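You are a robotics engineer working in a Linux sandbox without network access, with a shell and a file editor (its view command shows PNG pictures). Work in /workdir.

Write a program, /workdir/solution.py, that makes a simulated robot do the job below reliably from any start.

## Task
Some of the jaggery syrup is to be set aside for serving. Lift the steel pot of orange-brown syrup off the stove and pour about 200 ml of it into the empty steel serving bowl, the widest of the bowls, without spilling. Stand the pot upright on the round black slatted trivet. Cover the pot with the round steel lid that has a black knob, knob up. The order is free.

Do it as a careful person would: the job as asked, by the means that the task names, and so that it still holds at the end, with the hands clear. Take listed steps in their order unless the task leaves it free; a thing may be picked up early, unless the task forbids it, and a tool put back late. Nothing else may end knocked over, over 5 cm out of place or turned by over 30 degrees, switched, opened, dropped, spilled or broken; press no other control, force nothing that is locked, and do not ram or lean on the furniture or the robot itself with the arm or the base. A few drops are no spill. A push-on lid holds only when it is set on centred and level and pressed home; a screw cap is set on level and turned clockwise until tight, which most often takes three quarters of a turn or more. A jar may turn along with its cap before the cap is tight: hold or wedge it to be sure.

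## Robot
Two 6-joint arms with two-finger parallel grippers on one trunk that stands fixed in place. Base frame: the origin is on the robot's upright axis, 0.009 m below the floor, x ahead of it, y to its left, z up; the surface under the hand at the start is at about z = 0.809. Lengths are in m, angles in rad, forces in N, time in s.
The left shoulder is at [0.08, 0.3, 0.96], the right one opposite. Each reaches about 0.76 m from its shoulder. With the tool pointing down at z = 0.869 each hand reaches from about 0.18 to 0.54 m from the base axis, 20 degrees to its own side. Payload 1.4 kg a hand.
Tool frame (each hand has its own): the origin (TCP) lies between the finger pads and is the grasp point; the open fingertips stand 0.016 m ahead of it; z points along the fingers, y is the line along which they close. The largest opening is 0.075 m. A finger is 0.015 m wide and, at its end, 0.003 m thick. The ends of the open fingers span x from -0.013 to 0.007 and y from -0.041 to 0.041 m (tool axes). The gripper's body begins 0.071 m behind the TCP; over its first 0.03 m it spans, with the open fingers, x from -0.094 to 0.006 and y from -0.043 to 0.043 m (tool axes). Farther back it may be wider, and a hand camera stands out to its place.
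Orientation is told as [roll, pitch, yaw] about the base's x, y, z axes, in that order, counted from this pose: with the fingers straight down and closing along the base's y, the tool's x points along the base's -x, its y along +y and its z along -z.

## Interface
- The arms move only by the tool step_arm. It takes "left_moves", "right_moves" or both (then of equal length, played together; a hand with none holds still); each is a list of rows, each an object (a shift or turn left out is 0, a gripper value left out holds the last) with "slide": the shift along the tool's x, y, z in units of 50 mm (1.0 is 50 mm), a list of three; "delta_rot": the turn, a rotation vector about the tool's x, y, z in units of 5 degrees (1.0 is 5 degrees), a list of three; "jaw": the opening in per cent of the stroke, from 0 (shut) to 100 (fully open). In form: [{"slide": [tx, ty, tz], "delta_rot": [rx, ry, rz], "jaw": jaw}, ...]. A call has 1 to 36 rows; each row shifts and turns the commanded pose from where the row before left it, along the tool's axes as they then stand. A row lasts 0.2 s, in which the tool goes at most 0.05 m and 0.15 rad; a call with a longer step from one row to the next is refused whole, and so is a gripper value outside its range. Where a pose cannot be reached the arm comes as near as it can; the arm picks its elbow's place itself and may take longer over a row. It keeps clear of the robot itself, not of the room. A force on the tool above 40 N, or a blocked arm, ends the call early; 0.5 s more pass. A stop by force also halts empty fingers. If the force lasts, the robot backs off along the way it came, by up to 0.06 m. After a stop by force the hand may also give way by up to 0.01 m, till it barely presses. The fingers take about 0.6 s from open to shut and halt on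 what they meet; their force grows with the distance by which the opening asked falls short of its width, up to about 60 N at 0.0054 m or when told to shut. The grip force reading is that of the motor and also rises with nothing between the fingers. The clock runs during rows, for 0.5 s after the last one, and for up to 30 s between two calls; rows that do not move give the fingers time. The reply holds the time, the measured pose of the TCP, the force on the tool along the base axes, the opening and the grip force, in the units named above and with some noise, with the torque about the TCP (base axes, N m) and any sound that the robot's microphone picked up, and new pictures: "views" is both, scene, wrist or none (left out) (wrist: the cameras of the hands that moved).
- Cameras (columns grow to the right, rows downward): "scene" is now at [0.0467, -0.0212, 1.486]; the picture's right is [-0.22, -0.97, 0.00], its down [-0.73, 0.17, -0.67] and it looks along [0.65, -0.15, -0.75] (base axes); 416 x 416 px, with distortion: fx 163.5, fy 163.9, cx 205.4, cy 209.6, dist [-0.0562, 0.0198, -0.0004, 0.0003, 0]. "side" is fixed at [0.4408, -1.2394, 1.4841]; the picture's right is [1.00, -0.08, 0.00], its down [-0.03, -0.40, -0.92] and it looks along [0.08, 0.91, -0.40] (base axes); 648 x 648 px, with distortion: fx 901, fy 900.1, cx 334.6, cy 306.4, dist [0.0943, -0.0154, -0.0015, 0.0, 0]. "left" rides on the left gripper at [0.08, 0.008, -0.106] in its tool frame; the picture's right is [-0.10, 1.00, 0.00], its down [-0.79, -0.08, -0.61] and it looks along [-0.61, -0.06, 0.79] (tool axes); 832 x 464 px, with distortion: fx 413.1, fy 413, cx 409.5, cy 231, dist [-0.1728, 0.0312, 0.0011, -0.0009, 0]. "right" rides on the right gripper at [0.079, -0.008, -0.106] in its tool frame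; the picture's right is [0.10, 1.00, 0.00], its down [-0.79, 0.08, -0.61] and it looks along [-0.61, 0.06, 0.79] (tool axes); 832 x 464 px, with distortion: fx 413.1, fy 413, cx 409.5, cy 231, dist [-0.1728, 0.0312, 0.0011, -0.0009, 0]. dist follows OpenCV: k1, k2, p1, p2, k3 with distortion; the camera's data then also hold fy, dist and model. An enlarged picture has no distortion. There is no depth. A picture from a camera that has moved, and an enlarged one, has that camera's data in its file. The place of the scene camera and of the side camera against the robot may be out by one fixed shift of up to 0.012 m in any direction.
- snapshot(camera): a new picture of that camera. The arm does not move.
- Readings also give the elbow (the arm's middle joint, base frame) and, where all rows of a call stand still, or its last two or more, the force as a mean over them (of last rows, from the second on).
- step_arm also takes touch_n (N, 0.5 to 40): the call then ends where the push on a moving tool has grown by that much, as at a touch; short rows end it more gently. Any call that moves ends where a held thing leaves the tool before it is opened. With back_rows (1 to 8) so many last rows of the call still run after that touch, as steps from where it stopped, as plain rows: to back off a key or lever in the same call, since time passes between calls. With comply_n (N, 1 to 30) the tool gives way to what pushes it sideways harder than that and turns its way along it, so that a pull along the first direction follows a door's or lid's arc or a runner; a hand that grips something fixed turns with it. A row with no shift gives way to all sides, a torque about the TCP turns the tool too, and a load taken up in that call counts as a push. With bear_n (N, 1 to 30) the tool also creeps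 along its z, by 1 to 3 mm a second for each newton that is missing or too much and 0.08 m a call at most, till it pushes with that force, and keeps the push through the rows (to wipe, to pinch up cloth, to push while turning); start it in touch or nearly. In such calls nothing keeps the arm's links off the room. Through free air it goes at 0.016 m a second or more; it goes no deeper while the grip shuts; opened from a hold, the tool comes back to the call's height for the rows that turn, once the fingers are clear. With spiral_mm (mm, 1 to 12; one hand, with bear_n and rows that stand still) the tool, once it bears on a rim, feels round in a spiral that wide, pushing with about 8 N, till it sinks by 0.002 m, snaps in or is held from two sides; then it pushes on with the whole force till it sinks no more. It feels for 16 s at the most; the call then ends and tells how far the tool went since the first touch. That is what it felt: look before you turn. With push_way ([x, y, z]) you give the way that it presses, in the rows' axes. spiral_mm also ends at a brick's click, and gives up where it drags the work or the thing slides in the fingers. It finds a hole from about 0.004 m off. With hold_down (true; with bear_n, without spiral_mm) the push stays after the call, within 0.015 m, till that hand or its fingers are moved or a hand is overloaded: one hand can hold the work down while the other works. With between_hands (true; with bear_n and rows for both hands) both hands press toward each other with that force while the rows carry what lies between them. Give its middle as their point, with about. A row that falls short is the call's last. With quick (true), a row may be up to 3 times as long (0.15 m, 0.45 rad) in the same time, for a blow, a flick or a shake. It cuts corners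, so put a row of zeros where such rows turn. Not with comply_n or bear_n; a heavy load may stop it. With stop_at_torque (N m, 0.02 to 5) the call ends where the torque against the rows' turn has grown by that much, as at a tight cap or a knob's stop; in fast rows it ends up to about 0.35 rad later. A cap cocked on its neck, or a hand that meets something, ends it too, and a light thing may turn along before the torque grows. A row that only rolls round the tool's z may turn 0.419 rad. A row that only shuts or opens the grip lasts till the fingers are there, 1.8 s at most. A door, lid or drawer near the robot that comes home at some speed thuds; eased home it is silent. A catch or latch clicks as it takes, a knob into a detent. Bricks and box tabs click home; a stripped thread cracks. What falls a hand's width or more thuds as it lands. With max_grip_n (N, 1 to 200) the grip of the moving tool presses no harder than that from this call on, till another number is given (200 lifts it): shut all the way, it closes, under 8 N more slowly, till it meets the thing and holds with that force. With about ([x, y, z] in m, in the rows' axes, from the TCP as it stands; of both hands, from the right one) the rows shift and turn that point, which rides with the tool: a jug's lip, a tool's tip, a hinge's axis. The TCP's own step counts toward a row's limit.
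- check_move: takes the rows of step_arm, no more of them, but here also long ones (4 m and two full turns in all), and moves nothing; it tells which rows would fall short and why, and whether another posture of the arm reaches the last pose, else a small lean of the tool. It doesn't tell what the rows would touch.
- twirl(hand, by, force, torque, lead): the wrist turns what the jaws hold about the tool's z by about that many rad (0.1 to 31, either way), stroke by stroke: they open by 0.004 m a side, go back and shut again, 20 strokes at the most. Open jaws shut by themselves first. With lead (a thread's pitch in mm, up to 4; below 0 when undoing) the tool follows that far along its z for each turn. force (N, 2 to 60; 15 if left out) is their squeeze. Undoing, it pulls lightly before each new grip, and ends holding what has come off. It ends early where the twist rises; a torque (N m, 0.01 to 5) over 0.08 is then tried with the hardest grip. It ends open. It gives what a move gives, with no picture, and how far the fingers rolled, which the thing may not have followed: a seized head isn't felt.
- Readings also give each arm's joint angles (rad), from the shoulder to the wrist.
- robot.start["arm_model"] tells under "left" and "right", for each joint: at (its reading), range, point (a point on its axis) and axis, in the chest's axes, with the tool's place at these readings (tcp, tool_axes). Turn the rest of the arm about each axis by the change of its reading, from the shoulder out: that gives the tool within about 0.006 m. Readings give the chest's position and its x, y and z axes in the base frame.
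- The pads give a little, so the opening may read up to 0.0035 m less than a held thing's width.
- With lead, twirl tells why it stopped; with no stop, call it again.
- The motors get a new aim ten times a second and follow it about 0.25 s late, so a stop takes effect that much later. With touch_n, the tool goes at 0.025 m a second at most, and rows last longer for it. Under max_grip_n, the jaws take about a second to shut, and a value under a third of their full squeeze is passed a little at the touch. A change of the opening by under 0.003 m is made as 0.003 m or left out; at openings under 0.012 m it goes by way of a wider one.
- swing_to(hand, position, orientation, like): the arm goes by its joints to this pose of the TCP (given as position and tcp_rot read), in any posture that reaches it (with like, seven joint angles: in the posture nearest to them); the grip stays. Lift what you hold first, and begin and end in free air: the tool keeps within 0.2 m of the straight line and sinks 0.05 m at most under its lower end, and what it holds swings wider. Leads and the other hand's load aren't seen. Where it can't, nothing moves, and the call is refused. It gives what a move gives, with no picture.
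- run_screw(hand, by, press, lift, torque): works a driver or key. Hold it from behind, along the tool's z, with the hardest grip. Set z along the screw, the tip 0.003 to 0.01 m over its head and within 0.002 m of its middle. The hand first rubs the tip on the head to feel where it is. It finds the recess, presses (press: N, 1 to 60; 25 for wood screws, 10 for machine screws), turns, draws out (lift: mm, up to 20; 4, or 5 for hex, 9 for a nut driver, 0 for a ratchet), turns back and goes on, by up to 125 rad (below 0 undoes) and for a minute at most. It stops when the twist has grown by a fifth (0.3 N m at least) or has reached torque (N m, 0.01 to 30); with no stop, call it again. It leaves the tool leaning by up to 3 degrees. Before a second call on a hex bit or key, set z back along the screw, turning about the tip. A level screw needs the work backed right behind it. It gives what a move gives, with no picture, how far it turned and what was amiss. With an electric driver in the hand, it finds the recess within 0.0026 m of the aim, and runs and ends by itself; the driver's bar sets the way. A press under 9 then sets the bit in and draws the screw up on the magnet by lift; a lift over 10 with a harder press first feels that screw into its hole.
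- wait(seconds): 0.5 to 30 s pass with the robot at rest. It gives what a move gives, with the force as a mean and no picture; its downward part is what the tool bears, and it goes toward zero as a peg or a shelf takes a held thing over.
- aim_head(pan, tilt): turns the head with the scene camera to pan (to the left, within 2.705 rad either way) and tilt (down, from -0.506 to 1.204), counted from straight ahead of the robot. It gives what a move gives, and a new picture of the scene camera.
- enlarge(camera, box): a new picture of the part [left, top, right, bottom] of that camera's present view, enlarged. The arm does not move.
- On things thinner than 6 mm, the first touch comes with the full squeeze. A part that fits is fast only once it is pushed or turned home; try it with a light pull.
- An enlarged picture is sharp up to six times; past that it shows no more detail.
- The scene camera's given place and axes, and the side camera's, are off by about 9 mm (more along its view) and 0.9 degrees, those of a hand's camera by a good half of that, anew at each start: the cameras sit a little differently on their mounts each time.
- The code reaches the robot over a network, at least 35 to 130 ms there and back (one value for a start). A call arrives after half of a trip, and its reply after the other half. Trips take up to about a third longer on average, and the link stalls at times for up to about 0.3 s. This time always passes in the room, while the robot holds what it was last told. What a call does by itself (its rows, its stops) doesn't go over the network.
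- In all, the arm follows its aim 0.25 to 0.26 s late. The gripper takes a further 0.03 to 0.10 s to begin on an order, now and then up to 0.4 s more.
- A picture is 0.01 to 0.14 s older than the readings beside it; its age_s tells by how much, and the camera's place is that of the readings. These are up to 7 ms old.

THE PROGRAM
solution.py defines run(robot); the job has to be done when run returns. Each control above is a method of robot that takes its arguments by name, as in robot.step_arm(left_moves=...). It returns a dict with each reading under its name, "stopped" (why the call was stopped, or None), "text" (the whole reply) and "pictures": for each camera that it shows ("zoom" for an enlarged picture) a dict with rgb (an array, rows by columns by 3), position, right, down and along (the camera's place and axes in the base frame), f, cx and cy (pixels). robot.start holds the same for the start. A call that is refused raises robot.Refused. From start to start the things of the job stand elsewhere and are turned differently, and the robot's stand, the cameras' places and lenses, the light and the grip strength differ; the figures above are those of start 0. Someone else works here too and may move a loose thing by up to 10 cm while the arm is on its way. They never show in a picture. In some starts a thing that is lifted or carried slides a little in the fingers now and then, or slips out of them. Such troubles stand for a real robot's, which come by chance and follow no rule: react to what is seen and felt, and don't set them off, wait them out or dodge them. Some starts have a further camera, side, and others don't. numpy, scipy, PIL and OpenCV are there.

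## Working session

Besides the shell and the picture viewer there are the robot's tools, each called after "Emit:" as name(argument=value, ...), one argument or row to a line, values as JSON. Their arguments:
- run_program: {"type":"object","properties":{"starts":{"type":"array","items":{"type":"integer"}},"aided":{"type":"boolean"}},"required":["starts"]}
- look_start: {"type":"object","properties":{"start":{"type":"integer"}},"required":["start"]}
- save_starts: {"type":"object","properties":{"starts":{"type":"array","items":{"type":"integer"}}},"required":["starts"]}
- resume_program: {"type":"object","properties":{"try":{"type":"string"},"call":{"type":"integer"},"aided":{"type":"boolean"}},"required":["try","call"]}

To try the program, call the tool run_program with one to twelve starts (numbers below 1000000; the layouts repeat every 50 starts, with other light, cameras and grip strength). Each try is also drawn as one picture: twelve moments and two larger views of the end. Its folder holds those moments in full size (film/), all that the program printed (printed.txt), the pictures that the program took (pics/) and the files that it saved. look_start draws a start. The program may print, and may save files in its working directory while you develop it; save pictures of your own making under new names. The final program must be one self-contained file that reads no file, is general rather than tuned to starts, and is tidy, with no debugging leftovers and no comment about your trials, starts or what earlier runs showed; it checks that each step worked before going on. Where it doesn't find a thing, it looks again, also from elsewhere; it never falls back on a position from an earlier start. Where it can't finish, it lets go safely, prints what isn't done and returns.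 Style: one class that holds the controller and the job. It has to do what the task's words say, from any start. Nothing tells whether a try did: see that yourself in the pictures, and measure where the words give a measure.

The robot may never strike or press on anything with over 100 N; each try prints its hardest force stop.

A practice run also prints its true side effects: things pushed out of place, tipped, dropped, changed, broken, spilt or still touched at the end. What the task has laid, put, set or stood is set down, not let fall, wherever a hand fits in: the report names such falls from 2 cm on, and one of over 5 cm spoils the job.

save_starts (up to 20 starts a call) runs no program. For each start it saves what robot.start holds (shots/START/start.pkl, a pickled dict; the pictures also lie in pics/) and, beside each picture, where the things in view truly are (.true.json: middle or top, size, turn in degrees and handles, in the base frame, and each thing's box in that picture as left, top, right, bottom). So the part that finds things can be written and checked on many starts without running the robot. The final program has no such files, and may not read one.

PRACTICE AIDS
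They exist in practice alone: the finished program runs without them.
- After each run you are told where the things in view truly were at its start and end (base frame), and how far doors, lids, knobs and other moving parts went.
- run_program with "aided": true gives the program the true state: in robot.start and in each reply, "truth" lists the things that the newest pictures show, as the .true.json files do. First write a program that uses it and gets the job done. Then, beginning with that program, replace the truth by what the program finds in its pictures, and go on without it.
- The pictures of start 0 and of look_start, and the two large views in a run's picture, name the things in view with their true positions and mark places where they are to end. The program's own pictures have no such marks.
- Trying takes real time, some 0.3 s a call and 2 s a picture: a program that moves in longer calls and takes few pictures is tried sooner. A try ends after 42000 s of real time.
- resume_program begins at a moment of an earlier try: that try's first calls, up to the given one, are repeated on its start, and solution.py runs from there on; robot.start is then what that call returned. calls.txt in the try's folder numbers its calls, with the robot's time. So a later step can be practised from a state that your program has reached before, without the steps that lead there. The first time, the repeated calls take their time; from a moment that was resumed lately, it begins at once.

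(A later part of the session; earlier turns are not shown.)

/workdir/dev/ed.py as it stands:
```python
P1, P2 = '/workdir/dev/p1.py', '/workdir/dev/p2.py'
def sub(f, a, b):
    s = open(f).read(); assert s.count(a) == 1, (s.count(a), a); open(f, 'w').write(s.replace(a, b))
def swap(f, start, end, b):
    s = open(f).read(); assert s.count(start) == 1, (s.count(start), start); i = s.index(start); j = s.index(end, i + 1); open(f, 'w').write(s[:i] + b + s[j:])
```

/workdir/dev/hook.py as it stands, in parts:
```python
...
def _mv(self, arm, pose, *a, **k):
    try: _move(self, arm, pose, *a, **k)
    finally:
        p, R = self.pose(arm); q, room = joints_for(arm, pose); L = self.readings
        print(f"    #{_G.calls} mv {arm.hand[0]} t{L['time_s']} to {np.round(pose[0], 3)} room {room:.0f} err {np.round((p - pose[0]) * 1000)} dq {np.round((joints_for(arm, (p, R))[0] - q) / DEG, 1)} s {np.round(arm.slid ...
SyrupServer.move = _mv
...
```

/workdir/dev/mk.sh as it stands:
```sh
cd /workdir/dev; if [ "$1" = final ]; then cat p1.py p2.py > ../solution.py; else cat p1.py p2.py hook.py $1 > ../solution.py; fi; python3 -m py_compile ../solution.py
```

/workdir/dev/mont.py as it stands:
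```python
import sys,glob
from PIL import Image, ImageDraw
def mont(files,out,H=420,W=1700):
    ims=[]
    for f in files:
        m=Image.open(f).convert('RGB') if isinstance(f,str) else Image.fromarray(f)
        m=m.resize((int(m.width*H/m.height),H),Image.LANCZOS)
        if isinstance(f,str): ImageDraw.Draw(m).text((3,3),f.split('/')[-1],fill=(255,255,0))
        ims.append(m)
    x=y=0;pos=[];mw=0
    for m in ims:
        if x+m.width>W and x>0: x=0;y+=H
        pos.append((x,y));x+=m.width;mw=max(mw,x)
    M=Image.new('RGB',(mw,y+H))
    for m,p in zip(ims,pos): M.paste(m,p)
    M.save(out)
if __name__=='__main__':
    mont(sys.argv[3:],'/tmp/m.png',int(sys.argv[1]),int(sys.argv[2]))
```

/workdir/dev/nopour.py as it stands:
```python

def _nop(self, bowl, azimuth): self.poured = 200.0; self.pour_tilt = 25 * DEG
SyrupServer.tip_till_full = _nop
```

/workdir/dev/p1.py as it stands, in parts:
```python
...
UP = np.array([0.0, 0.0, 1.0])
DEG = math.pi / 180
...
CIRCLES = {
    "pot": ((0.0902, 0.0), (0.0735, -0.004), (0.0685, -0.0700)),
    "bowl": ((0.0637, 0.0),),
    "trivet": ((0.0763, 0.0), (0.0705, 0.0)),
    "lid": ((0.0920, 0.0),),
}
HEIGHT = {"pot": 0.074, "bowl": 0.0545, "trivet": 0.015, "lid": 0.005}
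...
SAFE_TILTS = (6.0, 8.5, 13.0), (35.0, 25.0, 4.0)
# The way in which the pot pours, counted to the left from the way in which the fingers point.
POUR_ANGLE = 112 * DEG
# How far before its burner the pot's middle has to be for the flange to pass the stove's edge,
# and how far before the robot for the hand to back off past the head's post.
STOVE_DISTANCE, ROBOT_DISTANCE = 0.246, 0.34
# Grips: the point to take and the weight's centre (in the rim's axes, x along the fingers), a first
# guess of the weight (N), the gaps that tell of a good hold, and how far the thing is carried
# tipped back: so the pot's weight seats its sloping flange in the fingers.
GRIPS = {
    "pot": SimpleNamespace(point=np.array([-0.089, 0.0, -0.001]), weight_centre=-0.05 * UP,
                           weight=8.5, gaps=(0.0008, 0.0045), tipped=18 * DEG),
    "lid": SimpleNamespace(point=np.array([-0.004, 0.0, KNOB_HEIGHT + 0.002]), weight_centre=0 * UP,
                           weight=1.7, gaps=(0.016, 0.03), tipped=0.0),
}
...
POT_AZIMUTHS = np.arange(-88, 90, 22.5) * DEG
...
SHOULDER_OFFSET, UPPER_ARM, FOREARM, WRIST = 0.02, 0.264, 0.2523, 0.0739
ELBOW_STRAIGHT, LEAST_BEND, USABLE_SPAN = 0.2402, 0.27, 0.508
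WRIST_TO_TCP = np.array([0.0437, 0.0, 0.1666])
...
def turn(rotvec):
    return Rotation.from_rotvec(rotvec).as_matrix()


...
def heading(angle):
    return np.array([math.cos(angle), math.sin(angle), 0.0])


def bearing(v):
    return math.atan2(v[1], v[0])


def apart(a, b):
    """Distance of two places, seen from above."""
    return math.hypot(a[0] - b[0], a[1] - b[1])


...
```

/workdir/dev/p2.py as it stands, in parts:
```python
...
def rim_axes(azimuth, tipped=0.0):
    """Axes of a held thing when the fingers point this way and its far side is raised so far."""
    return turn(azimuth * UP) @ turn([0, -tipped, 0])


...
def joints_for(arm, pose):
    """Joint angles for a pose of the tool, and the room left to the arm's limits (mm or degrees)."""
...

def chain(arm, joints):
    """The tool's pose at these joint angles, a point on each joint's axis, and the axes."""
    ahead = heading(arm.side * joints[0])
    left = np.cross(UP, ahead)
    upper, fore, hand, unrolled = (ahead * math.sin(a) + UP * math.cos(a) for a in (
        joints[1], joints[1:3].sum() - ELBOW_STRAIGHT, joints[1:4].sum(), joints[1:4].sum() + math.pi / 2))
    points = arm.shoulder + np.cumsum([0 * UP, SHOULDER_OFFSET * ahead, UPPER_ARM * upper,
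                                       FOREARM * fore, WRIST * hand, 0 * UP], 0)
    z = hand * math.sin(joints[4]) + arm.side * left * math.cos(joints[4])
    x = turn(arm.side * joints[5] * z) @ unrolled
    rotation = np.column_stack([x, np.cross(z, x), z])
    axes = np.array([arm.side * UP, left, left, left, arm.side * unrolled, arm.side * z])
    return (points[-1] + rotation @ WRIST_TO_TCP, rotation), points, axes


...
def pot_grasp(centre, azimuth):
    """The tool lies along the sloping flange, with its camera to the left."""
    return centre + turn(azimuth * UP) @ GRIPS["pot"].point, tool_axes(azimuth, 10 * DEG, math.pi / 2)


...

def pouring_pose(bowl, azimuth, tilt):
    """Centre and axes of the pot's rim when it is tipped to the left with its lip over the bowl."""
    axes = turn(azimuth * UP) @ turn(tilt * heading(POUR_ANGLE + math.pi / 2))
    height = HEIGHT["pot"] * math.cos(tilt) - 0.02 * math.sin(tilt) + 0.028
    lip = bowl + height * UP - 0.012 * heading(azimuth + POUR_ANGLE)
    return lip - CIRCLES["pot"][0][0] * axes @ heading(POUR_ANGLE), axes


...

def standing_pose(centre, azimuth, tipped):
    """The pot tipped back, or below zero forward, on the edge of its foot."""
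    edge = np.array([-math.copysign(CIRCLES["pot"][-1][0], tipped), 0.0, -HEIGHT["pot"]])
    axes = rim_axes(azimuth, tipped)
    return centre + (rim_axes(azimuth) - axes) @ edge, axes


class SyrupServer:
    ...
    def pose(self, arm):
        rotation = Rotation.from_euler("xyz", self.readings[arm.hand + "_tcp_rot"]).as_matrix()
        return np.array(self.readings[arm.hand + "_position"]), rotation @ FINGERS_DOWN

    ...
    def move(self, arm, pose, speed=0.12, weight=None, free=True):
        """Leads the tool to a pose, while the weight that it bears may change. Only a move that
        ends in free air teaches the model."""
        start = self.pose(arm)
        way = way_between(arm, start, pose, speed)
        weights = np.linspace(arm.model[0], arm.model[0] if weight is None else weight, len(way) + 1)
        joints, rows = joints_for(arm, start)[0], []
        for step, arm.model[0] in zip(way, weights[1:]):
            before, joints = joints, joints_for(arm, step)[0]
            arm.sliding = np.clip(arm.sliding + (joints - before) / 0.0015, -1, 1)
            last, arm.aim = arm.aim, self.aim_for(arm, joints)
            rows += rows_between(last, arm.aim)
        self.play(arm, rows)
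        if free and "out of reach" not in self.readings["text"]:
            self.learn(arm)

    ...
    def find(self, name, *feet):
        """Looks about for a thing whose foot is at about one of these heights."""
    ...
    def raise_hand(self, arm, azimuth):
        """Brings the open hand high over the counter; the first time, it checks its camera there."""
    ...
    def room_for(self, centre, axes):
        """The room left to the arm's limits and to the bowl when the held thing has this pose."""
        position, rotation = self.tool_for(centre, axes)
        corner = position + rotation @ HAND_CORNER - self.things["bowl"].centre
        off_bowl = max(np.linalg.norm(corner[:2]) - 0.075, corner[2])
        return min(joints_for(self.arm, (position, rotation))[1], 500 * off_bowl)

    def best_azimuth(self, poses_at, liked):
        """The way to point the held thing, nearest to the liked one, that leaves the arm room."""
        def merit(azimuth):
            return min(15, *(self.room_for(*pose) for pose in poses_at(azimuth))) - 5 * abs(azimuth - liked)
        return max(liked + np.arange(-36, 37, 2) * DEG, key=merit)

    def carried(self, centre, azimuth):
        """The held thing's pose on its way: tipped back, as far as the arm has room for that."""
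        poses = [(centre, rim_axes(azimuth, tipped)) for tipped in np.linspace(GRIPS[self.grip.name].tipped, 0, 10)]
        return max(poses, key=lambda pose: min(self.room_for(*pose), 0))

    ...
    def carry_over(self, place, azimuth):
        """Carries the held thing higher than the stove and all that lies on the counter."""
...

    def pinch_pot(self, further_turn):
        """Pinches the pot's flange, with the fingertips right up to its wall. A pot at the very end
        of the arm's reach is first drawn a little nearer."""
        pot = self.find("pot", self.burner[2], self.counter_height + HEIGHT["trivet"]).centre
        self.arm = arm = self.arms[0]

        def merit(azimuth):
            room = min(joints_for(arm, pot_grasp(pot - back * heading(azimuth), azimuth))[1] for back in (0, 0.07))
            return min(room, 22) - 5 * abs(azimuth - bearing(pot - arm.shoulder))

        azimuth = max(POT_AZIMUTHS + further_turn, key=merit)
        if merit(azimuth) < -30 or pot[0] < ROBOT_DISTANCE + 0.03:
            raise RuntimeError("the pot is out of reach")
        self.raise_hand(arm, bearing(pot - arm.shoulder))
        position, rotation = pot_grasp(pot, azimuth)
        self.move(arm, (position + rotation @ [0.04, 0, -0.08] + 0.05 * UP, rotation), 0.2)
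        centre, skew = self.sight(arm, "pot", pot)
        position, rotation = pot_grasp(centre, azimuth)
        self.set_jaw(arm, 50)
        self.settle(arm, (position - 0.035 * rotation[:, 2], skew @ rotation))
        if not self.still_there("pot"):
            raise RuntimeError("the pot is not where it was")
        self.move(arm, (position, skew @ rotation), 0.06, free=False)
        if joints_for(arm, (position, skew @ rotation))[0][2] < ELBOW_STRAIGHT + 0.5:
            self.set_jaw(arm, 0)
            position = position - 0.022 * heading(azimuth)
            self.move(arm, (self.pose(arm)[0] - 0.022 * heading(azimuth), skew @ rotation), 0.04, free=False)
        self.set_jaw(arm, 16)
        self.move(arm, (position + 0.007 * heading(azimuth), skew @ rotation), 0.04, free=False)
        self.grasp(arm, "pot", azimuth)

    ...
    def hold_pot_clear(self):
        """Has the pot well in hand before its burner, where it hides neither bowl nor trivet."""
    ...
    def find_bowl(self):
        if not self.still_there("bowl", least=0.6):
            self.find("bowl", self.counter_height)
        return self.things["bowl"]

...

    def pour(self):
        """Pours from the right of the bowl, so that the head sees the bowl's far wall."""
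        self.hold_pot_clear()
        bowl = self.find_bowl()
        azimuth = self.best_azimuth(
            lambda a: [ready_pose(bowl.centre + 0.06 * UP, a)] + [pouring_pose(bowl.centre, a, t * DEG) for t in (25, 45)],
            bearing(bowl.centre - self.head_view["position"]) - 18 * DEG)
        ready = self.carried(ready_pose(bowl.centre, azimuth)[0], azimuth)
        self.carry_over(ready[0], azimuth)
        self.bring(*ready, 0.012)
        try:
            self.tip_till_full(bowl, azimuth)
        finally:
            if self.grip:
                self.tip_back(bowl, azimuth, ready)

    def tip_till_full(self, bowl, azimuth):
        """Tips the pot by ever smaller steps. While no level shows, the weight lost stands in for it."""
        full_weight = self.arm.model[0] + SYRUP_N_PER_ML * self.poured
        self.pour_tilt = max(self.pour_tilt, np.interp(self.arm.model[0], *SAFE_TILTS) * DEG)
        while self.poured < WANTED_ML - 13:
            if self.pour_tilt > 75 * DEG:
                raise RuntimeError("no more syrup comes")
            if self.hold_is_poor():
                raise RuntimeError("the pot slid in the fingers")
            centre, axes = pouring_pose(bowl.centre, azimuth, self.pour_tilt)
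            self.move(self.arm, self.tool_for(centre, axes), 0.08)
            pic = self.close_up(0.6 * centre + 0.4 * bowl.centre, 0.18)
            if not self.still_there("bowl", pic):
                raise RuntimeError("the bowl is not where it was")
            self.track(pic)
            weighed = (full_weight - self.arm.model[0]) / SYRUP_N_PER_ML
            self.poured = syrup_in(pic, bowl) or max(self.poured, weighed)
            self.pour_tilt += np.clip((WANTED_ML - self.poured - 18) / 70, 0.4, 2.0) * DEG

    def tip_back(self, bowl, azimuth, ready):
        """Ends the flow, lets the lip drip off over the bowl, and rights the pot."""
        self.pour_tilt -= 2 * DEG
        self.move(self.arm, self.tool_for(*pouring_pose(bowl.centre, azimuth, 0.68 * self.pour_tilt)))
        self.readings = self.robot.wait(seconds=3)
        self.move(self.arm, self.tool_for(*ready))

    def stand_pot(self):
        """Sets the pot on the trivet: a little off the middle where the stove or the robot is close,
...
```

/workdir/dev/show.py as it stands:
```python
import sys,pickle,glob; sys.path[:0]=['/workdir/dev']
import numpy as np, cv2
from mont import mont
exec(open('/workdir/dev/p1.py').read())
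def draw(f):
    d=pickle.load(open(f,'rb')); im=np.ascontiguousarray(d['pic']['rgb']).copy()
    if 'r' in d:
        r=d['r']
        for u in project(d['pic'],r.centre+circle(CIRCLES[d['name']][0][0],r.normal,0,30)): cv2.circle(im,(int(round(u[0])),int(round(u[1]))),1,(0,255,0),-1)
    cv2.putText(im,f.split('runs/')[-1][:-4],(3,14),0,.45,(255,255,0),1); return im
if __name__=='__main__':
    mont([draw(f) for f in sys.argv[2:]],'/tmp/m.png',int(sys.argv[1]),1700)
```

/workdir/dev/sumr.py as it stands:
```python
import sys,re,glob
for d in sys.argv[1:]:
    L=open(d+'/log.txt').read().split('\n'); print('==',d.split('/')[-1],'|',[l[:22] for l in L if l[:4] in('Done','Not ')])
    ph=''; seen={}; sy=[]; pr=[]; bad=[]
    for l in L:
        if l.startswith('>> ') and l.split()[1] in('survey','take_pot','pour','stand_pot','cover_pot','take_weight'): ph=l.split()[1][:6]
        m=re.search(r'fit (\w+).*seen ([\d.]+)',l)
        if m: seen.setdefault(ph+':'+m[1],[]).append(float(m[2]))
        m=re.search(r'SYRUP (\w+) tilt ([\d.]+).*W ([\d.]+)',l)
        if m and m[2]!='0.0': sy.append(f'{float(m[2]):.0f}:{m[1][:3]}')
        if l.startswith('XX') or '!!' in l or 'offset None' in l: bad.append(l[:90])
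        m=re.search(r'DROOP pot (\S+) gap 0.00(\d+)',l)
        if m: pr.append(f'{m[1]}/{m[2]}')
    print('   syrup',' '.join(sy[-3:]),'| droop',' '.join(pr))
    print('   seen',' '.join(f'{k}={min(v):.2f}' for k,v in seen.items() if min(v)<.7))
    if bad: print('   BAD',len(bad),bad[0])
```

View /tmp/m.png

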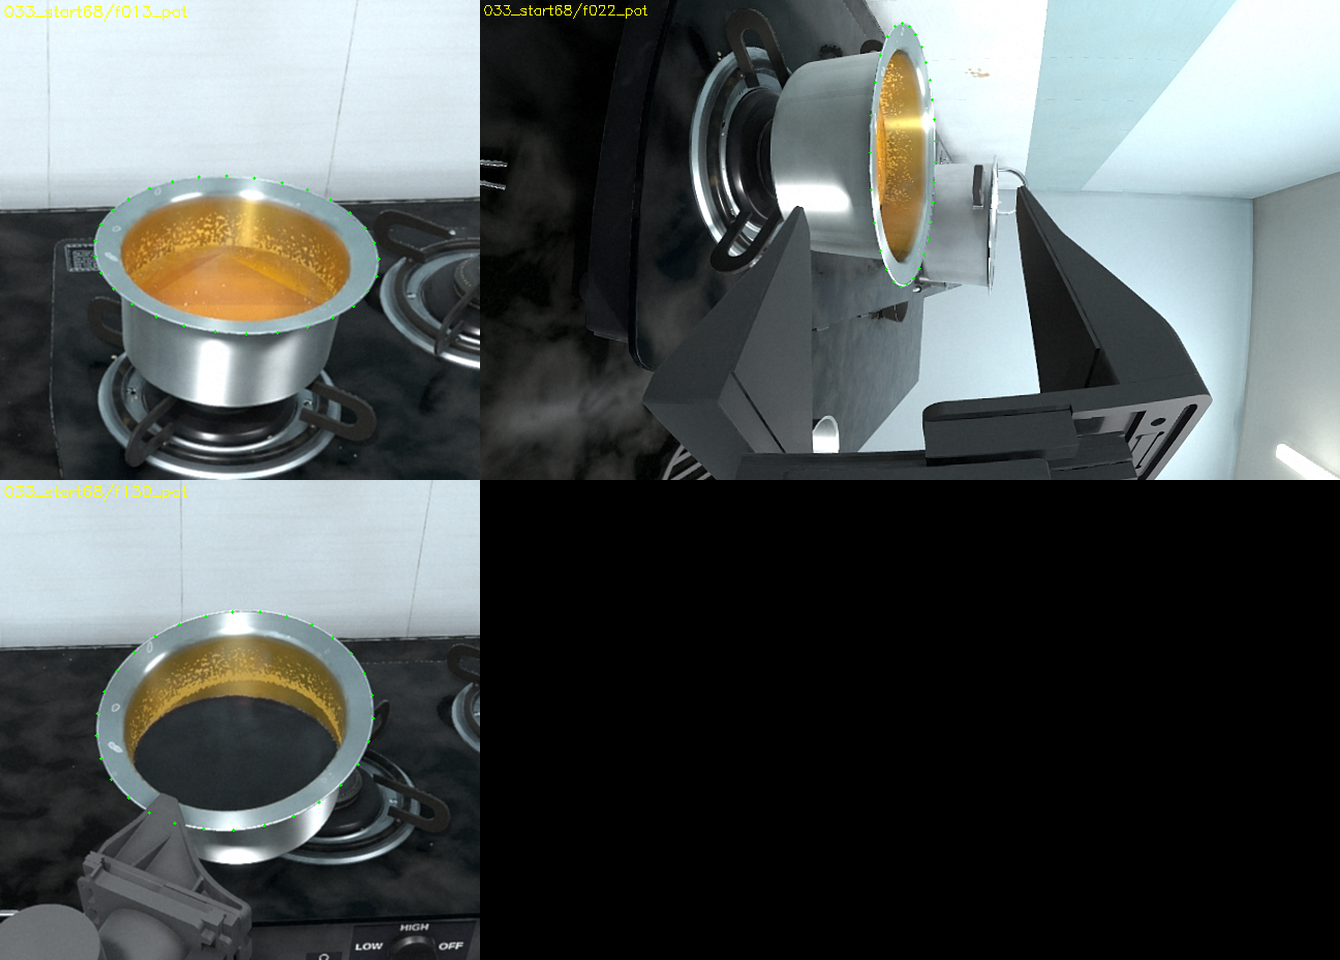

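```bash
cd /workdir/dev && cat ed.py && python3 - <<'E'
from ed import *
sub(P1,'''# guess of the weight (N), the gaps that tell of a good hold, and how far the thing is carried
# tipped back: so the pot's weight seats its sloping flange in the fingers.''','''# guess of the weight (N), the gaps that tell of a good hold, how far the thing is carried tipped
# back (so the pot's weight seats its sloping flange in the fingers), and the bend that the elbow
# keeps (on a straight arm the friction of loaded joints reads as a force that stops it).''')
sub(P1,'gaps=(0.0008, 0.0045), tipped=18 * DEG)','gaps=(0.0008, 0.0045), tipped=18 * DEG, bend=0.66)')
sub(P1,'gaps=(0.016, 0.03), tipped=0.0)','gaps=(0.016, 0.03), tipped=0.0, bend=0.0)')
sub(P2,'''        return min(joints_for(self.arm, (position, rotation))[1], 500 * off_bowl)''','''        spare_bend = elbow_bend(self.arm, (position, rotation)) - GRIPS[self.grip.name].bend
        return min(joints_for(self.arm, (position, rotation))[1], 500 * off_bowl, 200 * spare_bend)''')
sub(P2,'''def chain(arm, joints):''','''def elbow_bend(arm, pose):
    return joints_for(arm, pose)[0][2] - ELBOW_STRAIGHT


def chain(arm, joints):''')
sub(P2,'''        """The held thing's pose on its way: tipped back, as far as the arm has room for that."""
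        poses = [(centre, rim_axes(azimuth, tipped)) for tipped in np.linspace(GRIPS[self.grip.name].tipped, 0, 10)]
''','''        """The held thing's pose on its way: tipped back and drawn in, as the arm's room asks."""
        inward = -heading(bearing(centre - self.arm.shoulder))
        poses = [(centre + drawn * inward, rim_axes(azimuth, tipped))
                 for tipped in np.linspace(GRIPS[self.grip.name].tipped, 0, 10) for drawn in np.linspace(0, 0.03, 6)]
''')
sub(P2,'''        if joints_for(arm, (position, skew @ rotation))[0][2] < ELBOW_STRAIGHT + 0.5:''','''        if elbow_bend(arm, (position, skew @ rotation)) < STRETCHED_BEND:''')
sub(P1,'''ELBOW_STRAIGHT, LEAST_BEND, USABLE_SPAN = 0.2402, 0.27, 0.508''','''ELBOW_STRAIGHT, LEAST_BEND, STRETCHED_BEND, USABLE_SPAN = 0.2402, 0.27, 0.6, 0.508''')
sub(P2,'''        start = self.pose(arm)
        way = way_between''','''        start = self.pose(arm)
        if self.grip and min(elbow_bend(arm, start), elbow_bend(arm, pose)) < STRETCHED_BEND:
            speed = min(speed, 0.05)
        way = way_between''')
E
sed -i 's/room {room:.0f} err/room {room:.0f} bend {q[2] - ELBOW_STRAIGHT:.2f} err/' hook.py; sh mk.sh
```

```text
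P1, P2 = '/workdir/dev/p1.py', '/workdir/dev/p2.py'
def sub(f, a, b):
    s = open(f).read(); assert s.count(a) == 1, (s.count(a), a); open(f, 'w').write(s.replace(a, b))
def swap(f, start, end, b):
    s = open(f).read(); assert s.count(start) == 1, (s.count(start), start); i = s.index(start); j = s.index(end, i + 1); open(f, 'w').write(s[:i] + b + s[j:])
```

Emit:
run_program(
  starts=[150,73,168,21],
  aided=true,
)

```text
start 150: the program ran to its end; ended at 43 s after 39 calls; force stops 0; side effects: none; picture: runs/038_start150/film.png
truly, at the start (base frame, m): steel pot middle [0.808, -0.168, 0.977], turned -92.0 degrees; steel serving bowl middle [0.546, -0.411, 0.822], turned -116.0 degrees; trivet middle [0.563, -0.168, 0.802], turned 2.0 degrees; steel pot lid middle [0.407, 0.12, 0.808], turned 180.0 degrees; rear burner knob middle [0.65, -0.387, 0.85], turned to 0.0 degrees (shut 0.0, open 170.0); left burner knob middle [0.656, -0.222, 0.85], turned to 0.0 degrees (shut 0.0, open 170.0); wire strainer middle [0.667, 0.201, 0.819], turned -89.0 degrees; right burner knob middle [0.643, -0.551, 0.85], turned to 0.0 degrees (shut 0.0, open 170.0); pot tongs middle [0.764, 0.101, 0.8], turned -84.0 degrees; small steel bowl middle [0.82, 0.337, 0.814], turned -92.0 degrees; burner head middle [0.808, -0.168, 0.912], turned -92.0 degrees; pan support middle [0.81, -0.17, 0.919], turned -92.0 degrees; steel plate middle [0.74, 0.571, 0.805], turned -92.0 degrees; tongs arm middle [0.783, 0.088, 0.802], turned to 9.0 degrees (shut 0.0, open 32.0)
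truly, at the end (base frame, m): steel pot middle [0.808, -0.168, 0.977], turned -92.0 degrees; steel serving bowl middle [0.546, -0.411, 0.822], turned -116.0 degrees; trivet middle [0.563, -0.168, 0.802], turned 2.0 degrees; steel pot lid middle [0.407, 0.12, 0.808], turned 180.0 degrees
truly, parts that move: rear burner knob turns from 0 (shut) to 170 (open) degrees: 0 at the start, 0 to 0 on the way, 0 at the end; left burner knob turns from 0 (shut) to 170 (open) degrees: 0 at the start, 0 to 0 on the way, 0 at the end; right burner knob turns from 0 (shut) to 170 (open) degrees: 0 at the start, 0 to 0 on the way, 0 at the end; tongs arm turns from 0 (shut) to 32 (open) degrees: 9 at the start, 9 to 9 on the way, 9 at the end
XX pour RuntimeError('the pot is out of reach')
XX take_pot RuntimeError('the pot is out of reach')
XX pour RuntimeError('the pot is out of reach')
XX take_pot RuntimeError('the pot is out of reach')
XX pour RuntimeError('the pot is out of reach')
XX take_pot RuntimeError('the pot is out of reach')
XX pour RuntimeError('the pot is out of reach')
Not done, as the pot is out of reach: pour the syrup, stand the pot on the trivet, cover the pot.

start 73: the program ran to its end; ended at 202 s after 130 calls; force stops 0; side effects: none; picture: runs/038_start73/film.png
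truly, at the start (base frame, m): steel pot middle [0.769, -0.123, 0.991], turned -84.0 degrees; steel serving bowl middle [0.488, -0.401, 0.836], turned -95.0 degrees; trivet middle [0.364, -0.129, 0.817], turned 131.0 degrees; steel pot lid middle [0.377, 0.161, 0.823], turned -40.0 degrees; wire strainer middle [0.574, 0.22, 0.833], turned -81.0 degrees; left burner knob middle [0.627, -0.199, 0.864], turned to 0.0 degrees (shut 0.0, open 170.0); rear burner knob middle [0.646, -0.363, 0.864], turned to 0.0 degrees (shut 0.0, open 170.0); small steel bowl middle [0.704, 0.378, 0.828], turned -84.0 degrees; pot tongs middle [0.685, 0.136, 0.815], turned -76.0 degrees; right burner knob middle [0.664, -0.527, 0.864], turned to 0.0 degrees (shut 0.0, open 170.0); tongs arm middle [0.705, 0.127, 0.816], turned to 9.0 degrees (shut 0.0, open 32.0); steel plate middle [0.589, 0.597, 0.819], turned -84.0 degrees; small steel bowl middle [0.772, 0.265, 0.828], turned -84.0 degrees; burner head middle [0.769, -0.123, 0.927], turned -84.0 degrees; pan support middle [0.771, -0.125, 0.933], turned -84.0 degrees
truly, at the end (base frame, m): steel pot middle [0.366, -0.131, 0.861], turned -67.0 degrees; steel serving bowl middle [0.488, -0.401, 0.836], turned -95.0 degrees; trivet middle [0.364, -0.129, 0.817], turned 131.0 degrees; steel pot lid middle [0.364, -0.129, 0.908], turned -71.0 degrees
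truly, parts that move: left burner knob turns from 0 (shut) to 170 (open) degrees: 0 at the start, 0 to 0 on the way, 0 at the end; rear burner knob turns from 0 (shut) to 170 (open) degrees: 0 at the start, 0 to 0 on the way, 0 at the end; right burner knob turns from 0 (shut) to 170 (open) degrees: 0 at the start, 0 to 0 on the way, 0 at the end; tongs arm turns from 0 (shut) to 32 (open) degrees: 9 at the start, 9 to 9 on the way, 9 at the end; left vessel cupboard door turns from 0 (shut) to 108 (open) degrees: 0 at the start, 0 to 0 on the way, 0 at the end
Done: about 202 ml are in the bowl, and the covered pot stands on the trivet.

start 168: the program ran to its end; ended at 218 s after 143 calls; force stops 0; side effects: none; picture: runs/038_start168/film.png
truly, at the start (base frame, m): steel pot middle [0.811, -0.107, 0.983], turned -85.0 degrees; steel serving bowl middle [0.474, -0.392, 0.828], turned 70.0 degrees; trivet middle [0.5, -0.192, 0.809], turned 97.0 degrees; steel pot lid middle [0.428, 0.147, 0.814], turned -89.0 degrees; wire strainer middle [0.626, 0.242, 0.825], turned -82.0 degrees; rear burner knob middle [0.681, -0.343, 0.856], turned to 0.0 degrees (shut 0.0, open 170.0); left burner knob middle [0.667, -0.179, 0.856], turned to 0.0 degrees (shut 0.0, open 170.0); right burner knob middle [0.694, -0.508, 0.856], turned to 0.0 degrees (shut 0.0, open 170.0); pot tongs middle [0.735, 0.155, 0.806], turned -77.0 degrees; small steel bowl middle [0.761, 0.396, 0.82], turned -85.0 degrees; tongs arm middle [0.754, 0.145, 0.808], turned to 9.0 degrees (shut 0.0, open 32.0); steel plate middle [0.652, 0.618, 0.811], turned -85.0 degrees; small steel bowl middle [0.825, 0.281, 0.82], turned -85.0 degrees
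truly, at the end (base frame, m): steel pot middle [0.502, -0.196, 0.853], turned -67.0 degrees; steel serving bowl middle [0.474, -0.392, 0.828], turned 70.0 degrees; trivet middle [0.5, -0.192, 0.809], turned 97.0 degrees; steel pot lid middle [0.502, -0.197, 0.9], turned -126.0 degrees
truly, parts that move: rear burner knob turns from 0 (shut) to 170 (open) degrees: 0 at the start, 0 to 0 on the way, 0 at the end; left burner knob turns from 0 (shut) to 170 (open) degrees: 0 at the start, 0 to 0 on the way, 0 at the end; right burner knob turns from 0 (shut) to 170 (open) degrees: 0 at the start, 0 to 0 on the way, 0 at the end; tongs arm turns from 0 (shut) to 32 (open) degrees: 9 at the start, 9 to 9 on the way, 9 at the end; left vessel cupboard door turns from 0 (shut) to 108 (open) degrees: 0 at the start, 0 to 0 on the way, 0 at the end
Done: about 202 ml are in the bowl, and the covered pot stands on the trivet.

start 21: the program ran to its end; ended at 214 s after 142 calls; force stops 0; side effects: none; picture: runs/038_start21/film.png
truly, at the start (base frame, m): steel pot middle [0.758, -0.03, 0.974], turned -84.0 degrees; steel serving bowl middle [0.518, -0.374, 0.819], turned -105.0 degrees; trivet middle [0.373, -0.08, 0.799], turned 8.0 degrees; steel pot lid middle [0.383, 0.141, 0.805], turned 133.0 degrees; wire strainer middle [0.567, 0.315, 0.816], turned -81.0 degrees; rear burner knob middle [0.631, -0.268, 0.847], turned to 0.0 degrees (shut 0.0, open 170.0); left burner knob middle [0.615, -0.104, 0.847], turned to 0.0 degrees (shut 0.0, open 170.0); pot tongs middle [0.677, 0.23, 0.797], turned -76.0 degrees; tongs arm middle [0.697, 0.22, 0.799], turned to 9.0 degrees (shut 0.0, open 32.0); small steel bowl middle [0.766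, 0.358, 0.811], turned -84.0 degrees; pan support middle [0.802, -0.478, 0.916], turned -84.0 degrees; steel plate middle [0.587, 0.692, 0.802], turned -84.0 degrees
truly, at the end (base frame, m): steel pot middle [0.379, -0.083, 0.844], turned -96.0 degrees; steel serving bowl middle [0.518, -0.374, 0.819], turned -105.0 degrees; trivet middle [0.373, -0.08, 0.799], turned 8.0 degrees; steel pot lid middle [0.379, -0.084, 0.89], turned 107.0 degrees
truly, parts that move: rear burner knob turns from 0 (shut) to 170 (open) degrees: 0 at the start, 0 to 0 on the way, 0 at the end; left burner knob turns from 0 (shut) to 170 (open) degrees: 0 at the start, 0 to 0 on the way, 0 at the end; tongs arm turns from 0 (shut) to 32 (open) degrees: 9 at the start, 9 to 9 on the way, 9 at the end; right burner knob turns from 0 (shut) to 170 (open) degrees: 0 at the start, 0 to 0 on the way, 0 at the end
XX take_lid RuntimeError('the lid is not where it was')
XX cover_pot RuntimeError('the lid is not where it was')
Done: about 198 ml are in the bowl, and the covered pot stands on the trivet.
```

```bash
cd /workdir && cp dev/p1.py dev/p1_v6.py && cp dev/p2.py dev/p2_v6.py && python3 dev/sumr.py runs/038_* && for s in 73 168 21; do echo $s; grep " mv l" runs/038_start$s/log.txt | grep -v "W 0.0" | sed -E 's/.*#([0-9]+) mv.*room (\S+) bend (\S+).* W (\S+) F (\[.*\]).*/\3 #\1 room \2 W \4 \5/' | sort | head -5; done; grep "fit" runs/038_start150/log.txt | head -8 | cut -c1-170
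```

```text
== 038_start150 | ['Not done, as the pot i']
   syrup  | droop 
   seen 
   BAD 16 XX take_pot RuntimeError('the pot is out of reach')
== 038_start168 | ['Done: about 202 ml are']
   syrup 39:184 39:195 38:202 | droop 0/27 3/27 3/27 3/27 4/27 4/27 4/27 3/27 3/27 3/27 3/27 3/27 3/27 3/27 3/27 2/27 2/27 2/27 2/27 3/27 3/27 1/27 1/27 1/27
   seen take_w:pot=0.57 take_w:bowl=0.49 stand_:trivet=0.37 cover_:lid=0.62 take_w:lid=0.59
== 038_start21 | ['Done: about 198 ml are']
   syrup 39:176 39:188 37:198 | droop 5/31 5/31 5/31 5/31 6/31 6/31 6/31 6/3 5/29 5/28 4/28 4/28 4/28 4/28 4/28 4/28 3/28 4/28 3/28 1/28 1/28 2/28
   seen take_p:pot=0.66 take_w:pot=0.56 take_w:bowl=0.49 stand_:trivet=0.32 cover_:lid=0.63 take_w:lid=0.65
   BAD 2 XX take_lid RuntimeError('the lid is not where it was')
== 038_start73 | ['Done: about 202 ml are']
   syrup 39:184 39:193 38:202 | droop 4/29 4/29 4/29 4/29 4/29 4/29 3/29 3/29 3/29 3/29 3/29 3/29 2/29 2/29 2/29 2/29 2/29 2/29 3/29 1/29 0/29 0/29
   seen take_p:pot=0.44 take_w:pot=0.56 take_w:bowl=0.44 stand_:trivet=0.32 cover_:lid=0.66 take_w:lid=0.68
73
0.67 #30 room 21 W 8.5 [-14.1, 8.4, -11.6]
0.72 #72 room 25 W 5.3 [-0.4, 0.9, -9.6]
0.73 #39 room 26 W 8.5 [-5.9, 13.7, -8.1]
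0.77 #41 room 18 W 8.4 [-4.7, 7.3, -5.1]
0.77 #71 room 21 W 5.2 [2.2, -1.1, -6.6]
168
0.56 #33 room 12 W 8.5 [1.1, -1.5, -9.9]
0.69 #77 room 22 W 5.6 [-0.2, 1.4, -10.2]
0.71 #76 room 20 W 5.6 [-0.5, 1.5, -6.3]
0.73 #44 room 19 W 8.4 [-8.3, 19.8, -2.8]
0.74 #42 room 25 W 8.6 [-5.4, 13.6, -7.5]
21
0.62 #41 room 16 W 8.5 [-10.2, 20.2, -1.8]
0.63 #71 room 17 W 6.1 [-5.4, 12.2, -1.9]
0.67 #72 room 20 W 5.6 [2.9, -5.2, -8.9]
0.75 #39 room 23 W 8.4 [-8.8, 19.5, -6.3]
0.75 #45 room 27 W 8.2 [-4.7, 11.4, -6.3]
  #6 fit bowl [0.5566 -0.4128 0.8454] d [3 -3 -9] n [-0.8 0] lean 0.8 seen 0.99 TRUE [0.546, -0.411, 0.822] tilt 0 yaw -116.0 [0.795, 0.849]
  #8 fit lid [0.4174 0.1163 0.7975] d [1 -2 -7] n [-0.8 -0.1] lean 0.8 seen 1.00 TRUE [0.407, 0.12, 0.808] tilt 0 yaw 180.0 [0.795, 0.822]
  #10 fit trivet [0.5739 -0.1703 0.8076] d [26 -6 -32] n [-0.2 -0.2] lean 0.3 seen 0.92 TRUE [0.563, -0.168, 0.802] tilt 0 yaw 2.0 [0.795, 0.81]
  #12 fit pot [0.8162 -0.1701 1.0139] d [-8 -0 4] n [-0.5 0] lean 0.5 seen 0.86 TRUE [0.808, -0.168, 0.977] tilt 0 yaw -92.0 [0.94, 1.014]
  #16 fit pot [0.8103 -0.1704 1.0048] d [-2 -0 0] n [0.1 0] lean 0.1 seen 0.85 TRUE [0.808, -0.168, 0.977] tilt 0 yaw -92.0 [0.94, 1.014]
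  #19 fit pot [0.8103 -0.1704 1.0048] d [-2 -0 0] n [0.1 0] lean 0.1 seen 0.84 TRUE [0.808, -0.168, 0.977] tilt 0 yaw -92.0 [0.94, 1.014]
  #22 fit pot [0.8103 -0.1704 1.0048] d [-2 -0 0] n [0.1 0] lean 0.1 seen 0.85 TRUE [0.808, -0.168, 0.977] tilt 0 yaw -92.0 [0.94, 1.014]
  #25 fit pot [0.8104 -0.1704 1.0047] d [-2 -0 0] n [0.1 0] lean 0.1 seen 0.85 TRUE [0.808, -0.168, 0.977] tilt 0 yaw -92.0 [0.94, 1.014]
```

```bash
cd /workdir && grep "SYRUP" runs/038_start73/log.txt | tr '\n' ';' | cut -c1-900; grep "carry_over" runs/038_start73/log.txt; sed -n '/^def syrup_in/,/^def camera_offset/p' dev/p1.py; python3 dev/show.py 480 runs/038_start73/f056_bowl.pkl runs/038_start73/f068_bowl.pkl runs/038_start168/f071_bowl.pkl
```

```text
  #44 SYRUP None tilt 25.4 t 70.0 W 8.54;  #46 SYRUP None tilt 27.4 t 72.2 W 8.6;  #48 SYRUP None tilt 29.4 t 74.5 W 8.23;  #50 SYRUP None tilt 31.4 t 76.6 W 8.23;  #52 SYRUP 75 tilt 33.4 t 78.7 W 7.98;  #54 SYRUP 91 tilt 34.9 t 80.8 W 7.66;  #56 SYRUP 116 tilt 36.2 t 82.9 W 7.61;  #58 SYRUP 149 tilt 37.2 t 84.8 W 7.16;  #60 SYRUP 164 tilt 37.6 t 87.0 W 6.99;  #62 SYRUP 179 tilt 38.0 t 88.7 W 6.68;  #64 SYRUP 178 tilt 38.4 t 90.6 W 6.45;  #66 SYRUP 184 tilt 38.8 t 92.6 W 6.17;  #68 SYRUP 193 tilt 39.2 t 94.2 W 6.25;  #76 SYRUP 202 tilt 37.6 t 109.9 W 5.02;
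>> carry_over # 34 [-0.5225004970275925]
>> carry_over # 38 [np.float64(-1.34278474572017)]
>> carry_over # 71 [-0.5225004970275925]
>> carry_over # 79 [np.float64(-0.21239692474402128)]
def syrup_in(pic, bowl):
    """Millilitres in the bowl, from the line where the dark syrup meets the bright far wall."""
    depths = np.arange(0.002, 0.048, 0.0002)
    spokes = circle(1.0, bowl.normal)
    spokes = spokes[spokes @ unit((bowl.centre - pic["position"]) * [1, 1, 0]) > 0.25]
    wall = (bowl.centre + (depths - BOWL_DEPTH)[:, None] * bowl.normal
            + spokes[:, None] * (BOWL_FLOOR_RADIUS + BOWL_FLARE * depths)[:, None])
    green = sample(blurred(pic, 0.6), project(pic, wall))[..., 1]
    above, below = green[:, 16:], green[:, :-16]
    edge = (below < 0.62 * above) * np.maximum(green[:, 10:-6] - green[:, 6:-10], 0) / (above + 20)
    best = ndimage.gaussian_filter1d(edge.sum(0), 1.0).argmax()
    if (edge[:, best] > 0.1).sum() < 9:
        return None
    depth = depths[best + 8]
    top = BOWL_FLOOR_RADIUS + BOWL_FLARE * depth
    return 1e6 * math.pi * depth * (top ** 2 + top * BOWL_FLOOR_RADIUS + BOWL_FLOOR_RADIUS ** 2) / 3 - 2


def camera_offset(pic, pose):
```

View /tmp/m.png

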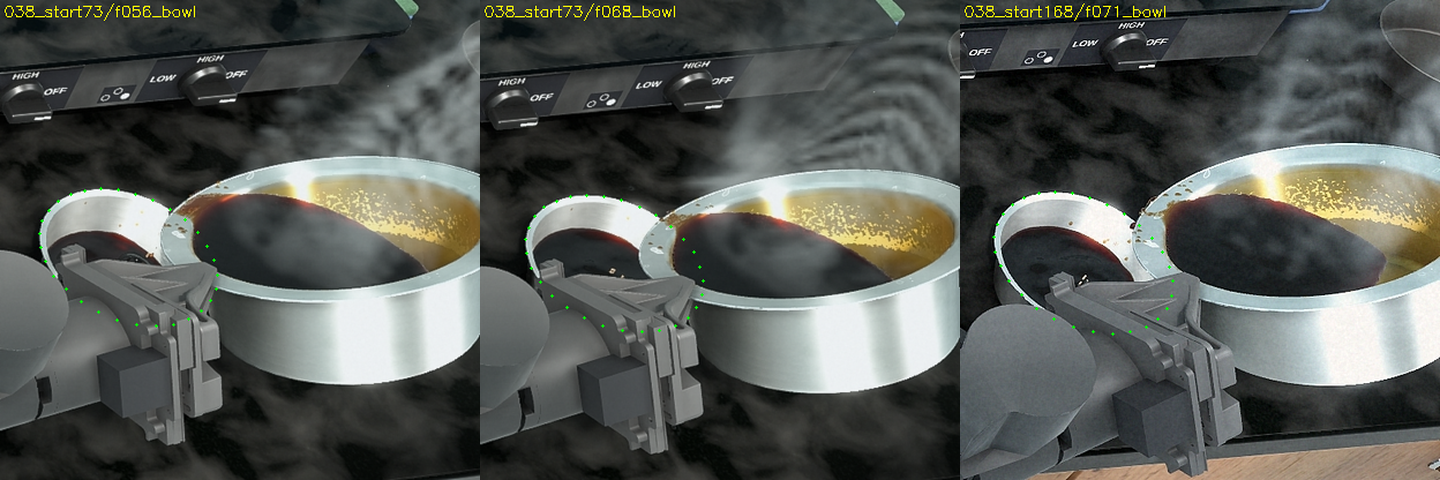

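```bash
cd /workdir/dev && python3 - <<'E'
from ed import *
sub(P1,'''# The way in which the pot pours, counted to the left from the way in which the fingers point.
POUR_ANGLE = 112 * DEG
''','''# Distances of the bowl from the shoulder, and the ways in which the pot then pours (degrees to the
# left of the way in which the fingers point).
POUR_ANGLES = (0.82, 0.88), (112.0, 82.0)
''')
swap(P2,'def pouring_pose(','def standing_pose(','''def pouring_pose(arm, bowl, azimuth, tilt):
    """Centre and axes of the pot's rim when it is tipped to the left with its lip over the bowl."""
    angle = np.interp(apart(bowl, arm.shoulder), *POUR_ANGLES) * DEG
    axes = turn(azimuth * UP) @ turn(tilt * heading(angle + math.pi / 2))
    height = HEIGHT["pot"] * math.cos(tilt) - 0.02 * math.sin(tilt) + 0.028
    lip = bowl + height * UP - 0.012 * heading(azimuth + angle)
    return lip - CIRCLES["pot"][0][0] * axes @ heading(angle), axes


def ready_pose(arm, bowl, azimuth):
    """The pot as it is carried, beside the bowl and a little higher than when it pours."""
    return pouring_pose(arm, bowl, azimuth, 25 * DEG)[0] + 0.015 * UP, rim_axes(azimuth, GRIPS["pot"].tipped)


''')
swap(P2,'    def pinch_pot(','        self.raise_hand(arm, bearing(pot','''    def pinch_pot(self, further_turn):
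        """Pinches the pot's flange, with the fingertips right up to its wall, and with the left hand
        if that reaches it. A pot at the very end of the arm's reach is first drawn a little nearer."""
        pot = self.find("pot", self.burner[2], self.counter_height + HEIGHT["trivet"]).centre

        def merit(option):
            arm, azimuth = option
            room = min(joints_for(arm, pot_grasp(pot - back * heading(azimuth), azimuth))[1] for back in (0, 0.07))
            aside = abs(azimuth - bearing(pot - arm.shoulder))
            return min(room, 22) - 5 * aside + 50 * (arm.hand == "left" and room > -12)

        arm, azimuth = max(((arm, way + further_turn) for arm in self.arms for way in POT_AZIMUTHS), key=merit)
        if merit((arm, azimuth)) < -30 or pot[0] < ROBOT_DISTANCE + 0.03:
            raise RuntimeError("the pot is out of reach")
        self.arm = arm
''')
swap(P2,'    def pour(self):','        self.carry_over(ready[0]','''    def pour(self):
        """Pours from the right of the bowl, so that the head sees the bowl's far wall. Only the left
        arm has room for that; the right one hands the pot over by way of the trivet."""
        self.hold_pot_clear()
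        if self.arm.hand == "right":
            self.stand_pot()
            self.pot_gaps.clear()
            return
        arm, bowl = self.arm, self.find_bowl()

        def poses_at(way):
            return [ready_pose(arm, bowl.centre + 0.06 * UP, way),
                    *(pouring_pose(arm, bowl.centre, way, tilt * DEG) for tilt in (25, 45))]

        azimuth = self.best_azimuth(poses_at, bearing(bowl.centre - self.head_view["position"]) - 18 * DEG)
        if self.room_for(*poses_at(azimuth)[1]) < -40:
            raise RuntimeError("the bowl is out of reach")
        ready = self.carried(ready_pose(arm, bowl.centre, azimuth)[0], azimuth)
''')
sub(P2,'pouring_pose(bowl.centre, azimuth, self.pour_tilt)','pouring_pose(self.arm, bowl.centre, azimuth, self.pour_tilt)')
sub(P2,'pouring_pose(bowl.centre, azimuth, 0.68','pouring_pose(self.arm, bowl.centre, azimuth, 0.68')
E
grep -n "pouring_pose\|ready_pose\|POUR_ANGLE" p2.py nopour.py hook.py; sh mk.sh
```

```text
p2.py:103:def pouring_pose(arm, bowl, azimuth, tilt):
p2.py:105:    angle = np.interp(apart(bowl, arm.shoulder), *POUR_ANGLES) * DEG
p2.py:112:def ready_pose(arm, bowl, azimuth):
p2.py:114:    return pouring_pose(arm, bowl, azimuth, 25 * DEG)[0] + 0.015 * UP, rim_axes(azimuth, GRIPS["pot"].tipped)
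p2.py:535:            return [ready_pose(arm, bowl.centre + 0.06 * UP, way),
p2.py:536:                    *(pouring_pose(arm, bowl.centre, way, tilt * DEG) for tilt in (25, 45))]
p2.py:541:        ready = self.carried(ready_pose(arm, bowl.centre, azimuth)[0], azimuth)
p2.py:559:            centre, axes = pouring_pose(self.arm, bowl.centre, azimuth, self.pour_tilt)
p2.py:572:        self.move(self.arm, self.tool_for(*pouring_pose(self.arm, bowl.centre, azimuth, 0.68 * self.pour_tilt)))
```

Emit:
run_program(
  starts=[150],
  aided=true,
)

```text
start 150: the program ran to its end; ended at 354 s after 209 calls; force stops 0; side effects: none; picture: runs/039_start150/film.png
truly, at the start (base frame, m): steel pot middle [0.808, -0.168, 0.977], turned -92.0 degrees; steel serving bowl middle [0.546, -0.411, 0.822], turned -116.0 degrees; trivet middle [0.563, -0.168, 0.802], turned 2.0 degrees; steel pot lid middle [0.407, 0.12, 0.808], turned 180.0 degrees; rear burner knob middle [0.65, -0.387, 0.85], turned to 0.0 degrees (shut 0.0, open 170.0); left burner knob middle [0.656, -0.222, 0.85], turned to 0.0 degrees (shut 0.0, open 170.0); wire strainer middle [0.667, 0.201, 0.819], turned -89.0 degrees; right burner knob middle [0.643, -0.551, 0.85], turned to 0.0 degrees (shut 0.0, open 170.0); pot tongs middle [0.764, 0.101, 0.8], turned -84.0 degrees; small steel bowl middle [0.82, 0.337, 0.814], turned -92.0 degrees; burner head middle [0.808, -0.168, 0.912], turned -92.0 degrees; pan support middle [0.81, -0.17, 0.919], turned -92.0 degrees; steel plate middle [0.74, 0.571, 0.805], turned -92.0 degrees; tongs arm middle [0.783, 0.088, 0.802], turned to 9.0 degrees (shut 0.0, open 32.0)
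truly, at the end (base frame, m): steel pot middle [0.569, -0.167, 0.847], turned -51.0 degrees; steel serving bowl middle [0.546, -0.411, 0.822], turned -116.0 degrees; trivet middle [0.563, -0.168, 0.802], turned 2.0 degrees; steel pot lid middle [0.407, 0.12, 0.808], turned 180.0 degrees
truly, parts that move: rear burner knob turns from 0 (shut) to 170 (open) degrees: 0 at the start, 0 to 0 on the way, 0 at the end; left burner knob turns from 0 (shut) to 170 (open) degrees: 0 at the start, 0 to 0 on the way, 0 at the end; right burner knob turns from 0 (shut) to 170 (open) degrees: 0 at the start, 0 to 0 on the way, 0 at the end; tongs arm turns from 0 (shut) to 32 (open) degrees: 9 at the start, 9 to 9 on the way, 9 at the end
XX pour RuntimeError('the bowl is not where it was')
XX pour RuntimeError('the bowl is not where it was')
XX pour RuntimeError('the bowl is not where it was')
XX pour RuntimeError('the bowl is not where it was')
XX pour RuntimeError('the bowl is not where it was')
XX pour RuntimeError('the bowl is not where it was')
XX pour RuntimeError('the bowl is not where it was')
Not done, as the bowl is not where it was: pour the syrup, stand the pot on the trivet, cover the pot.
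```

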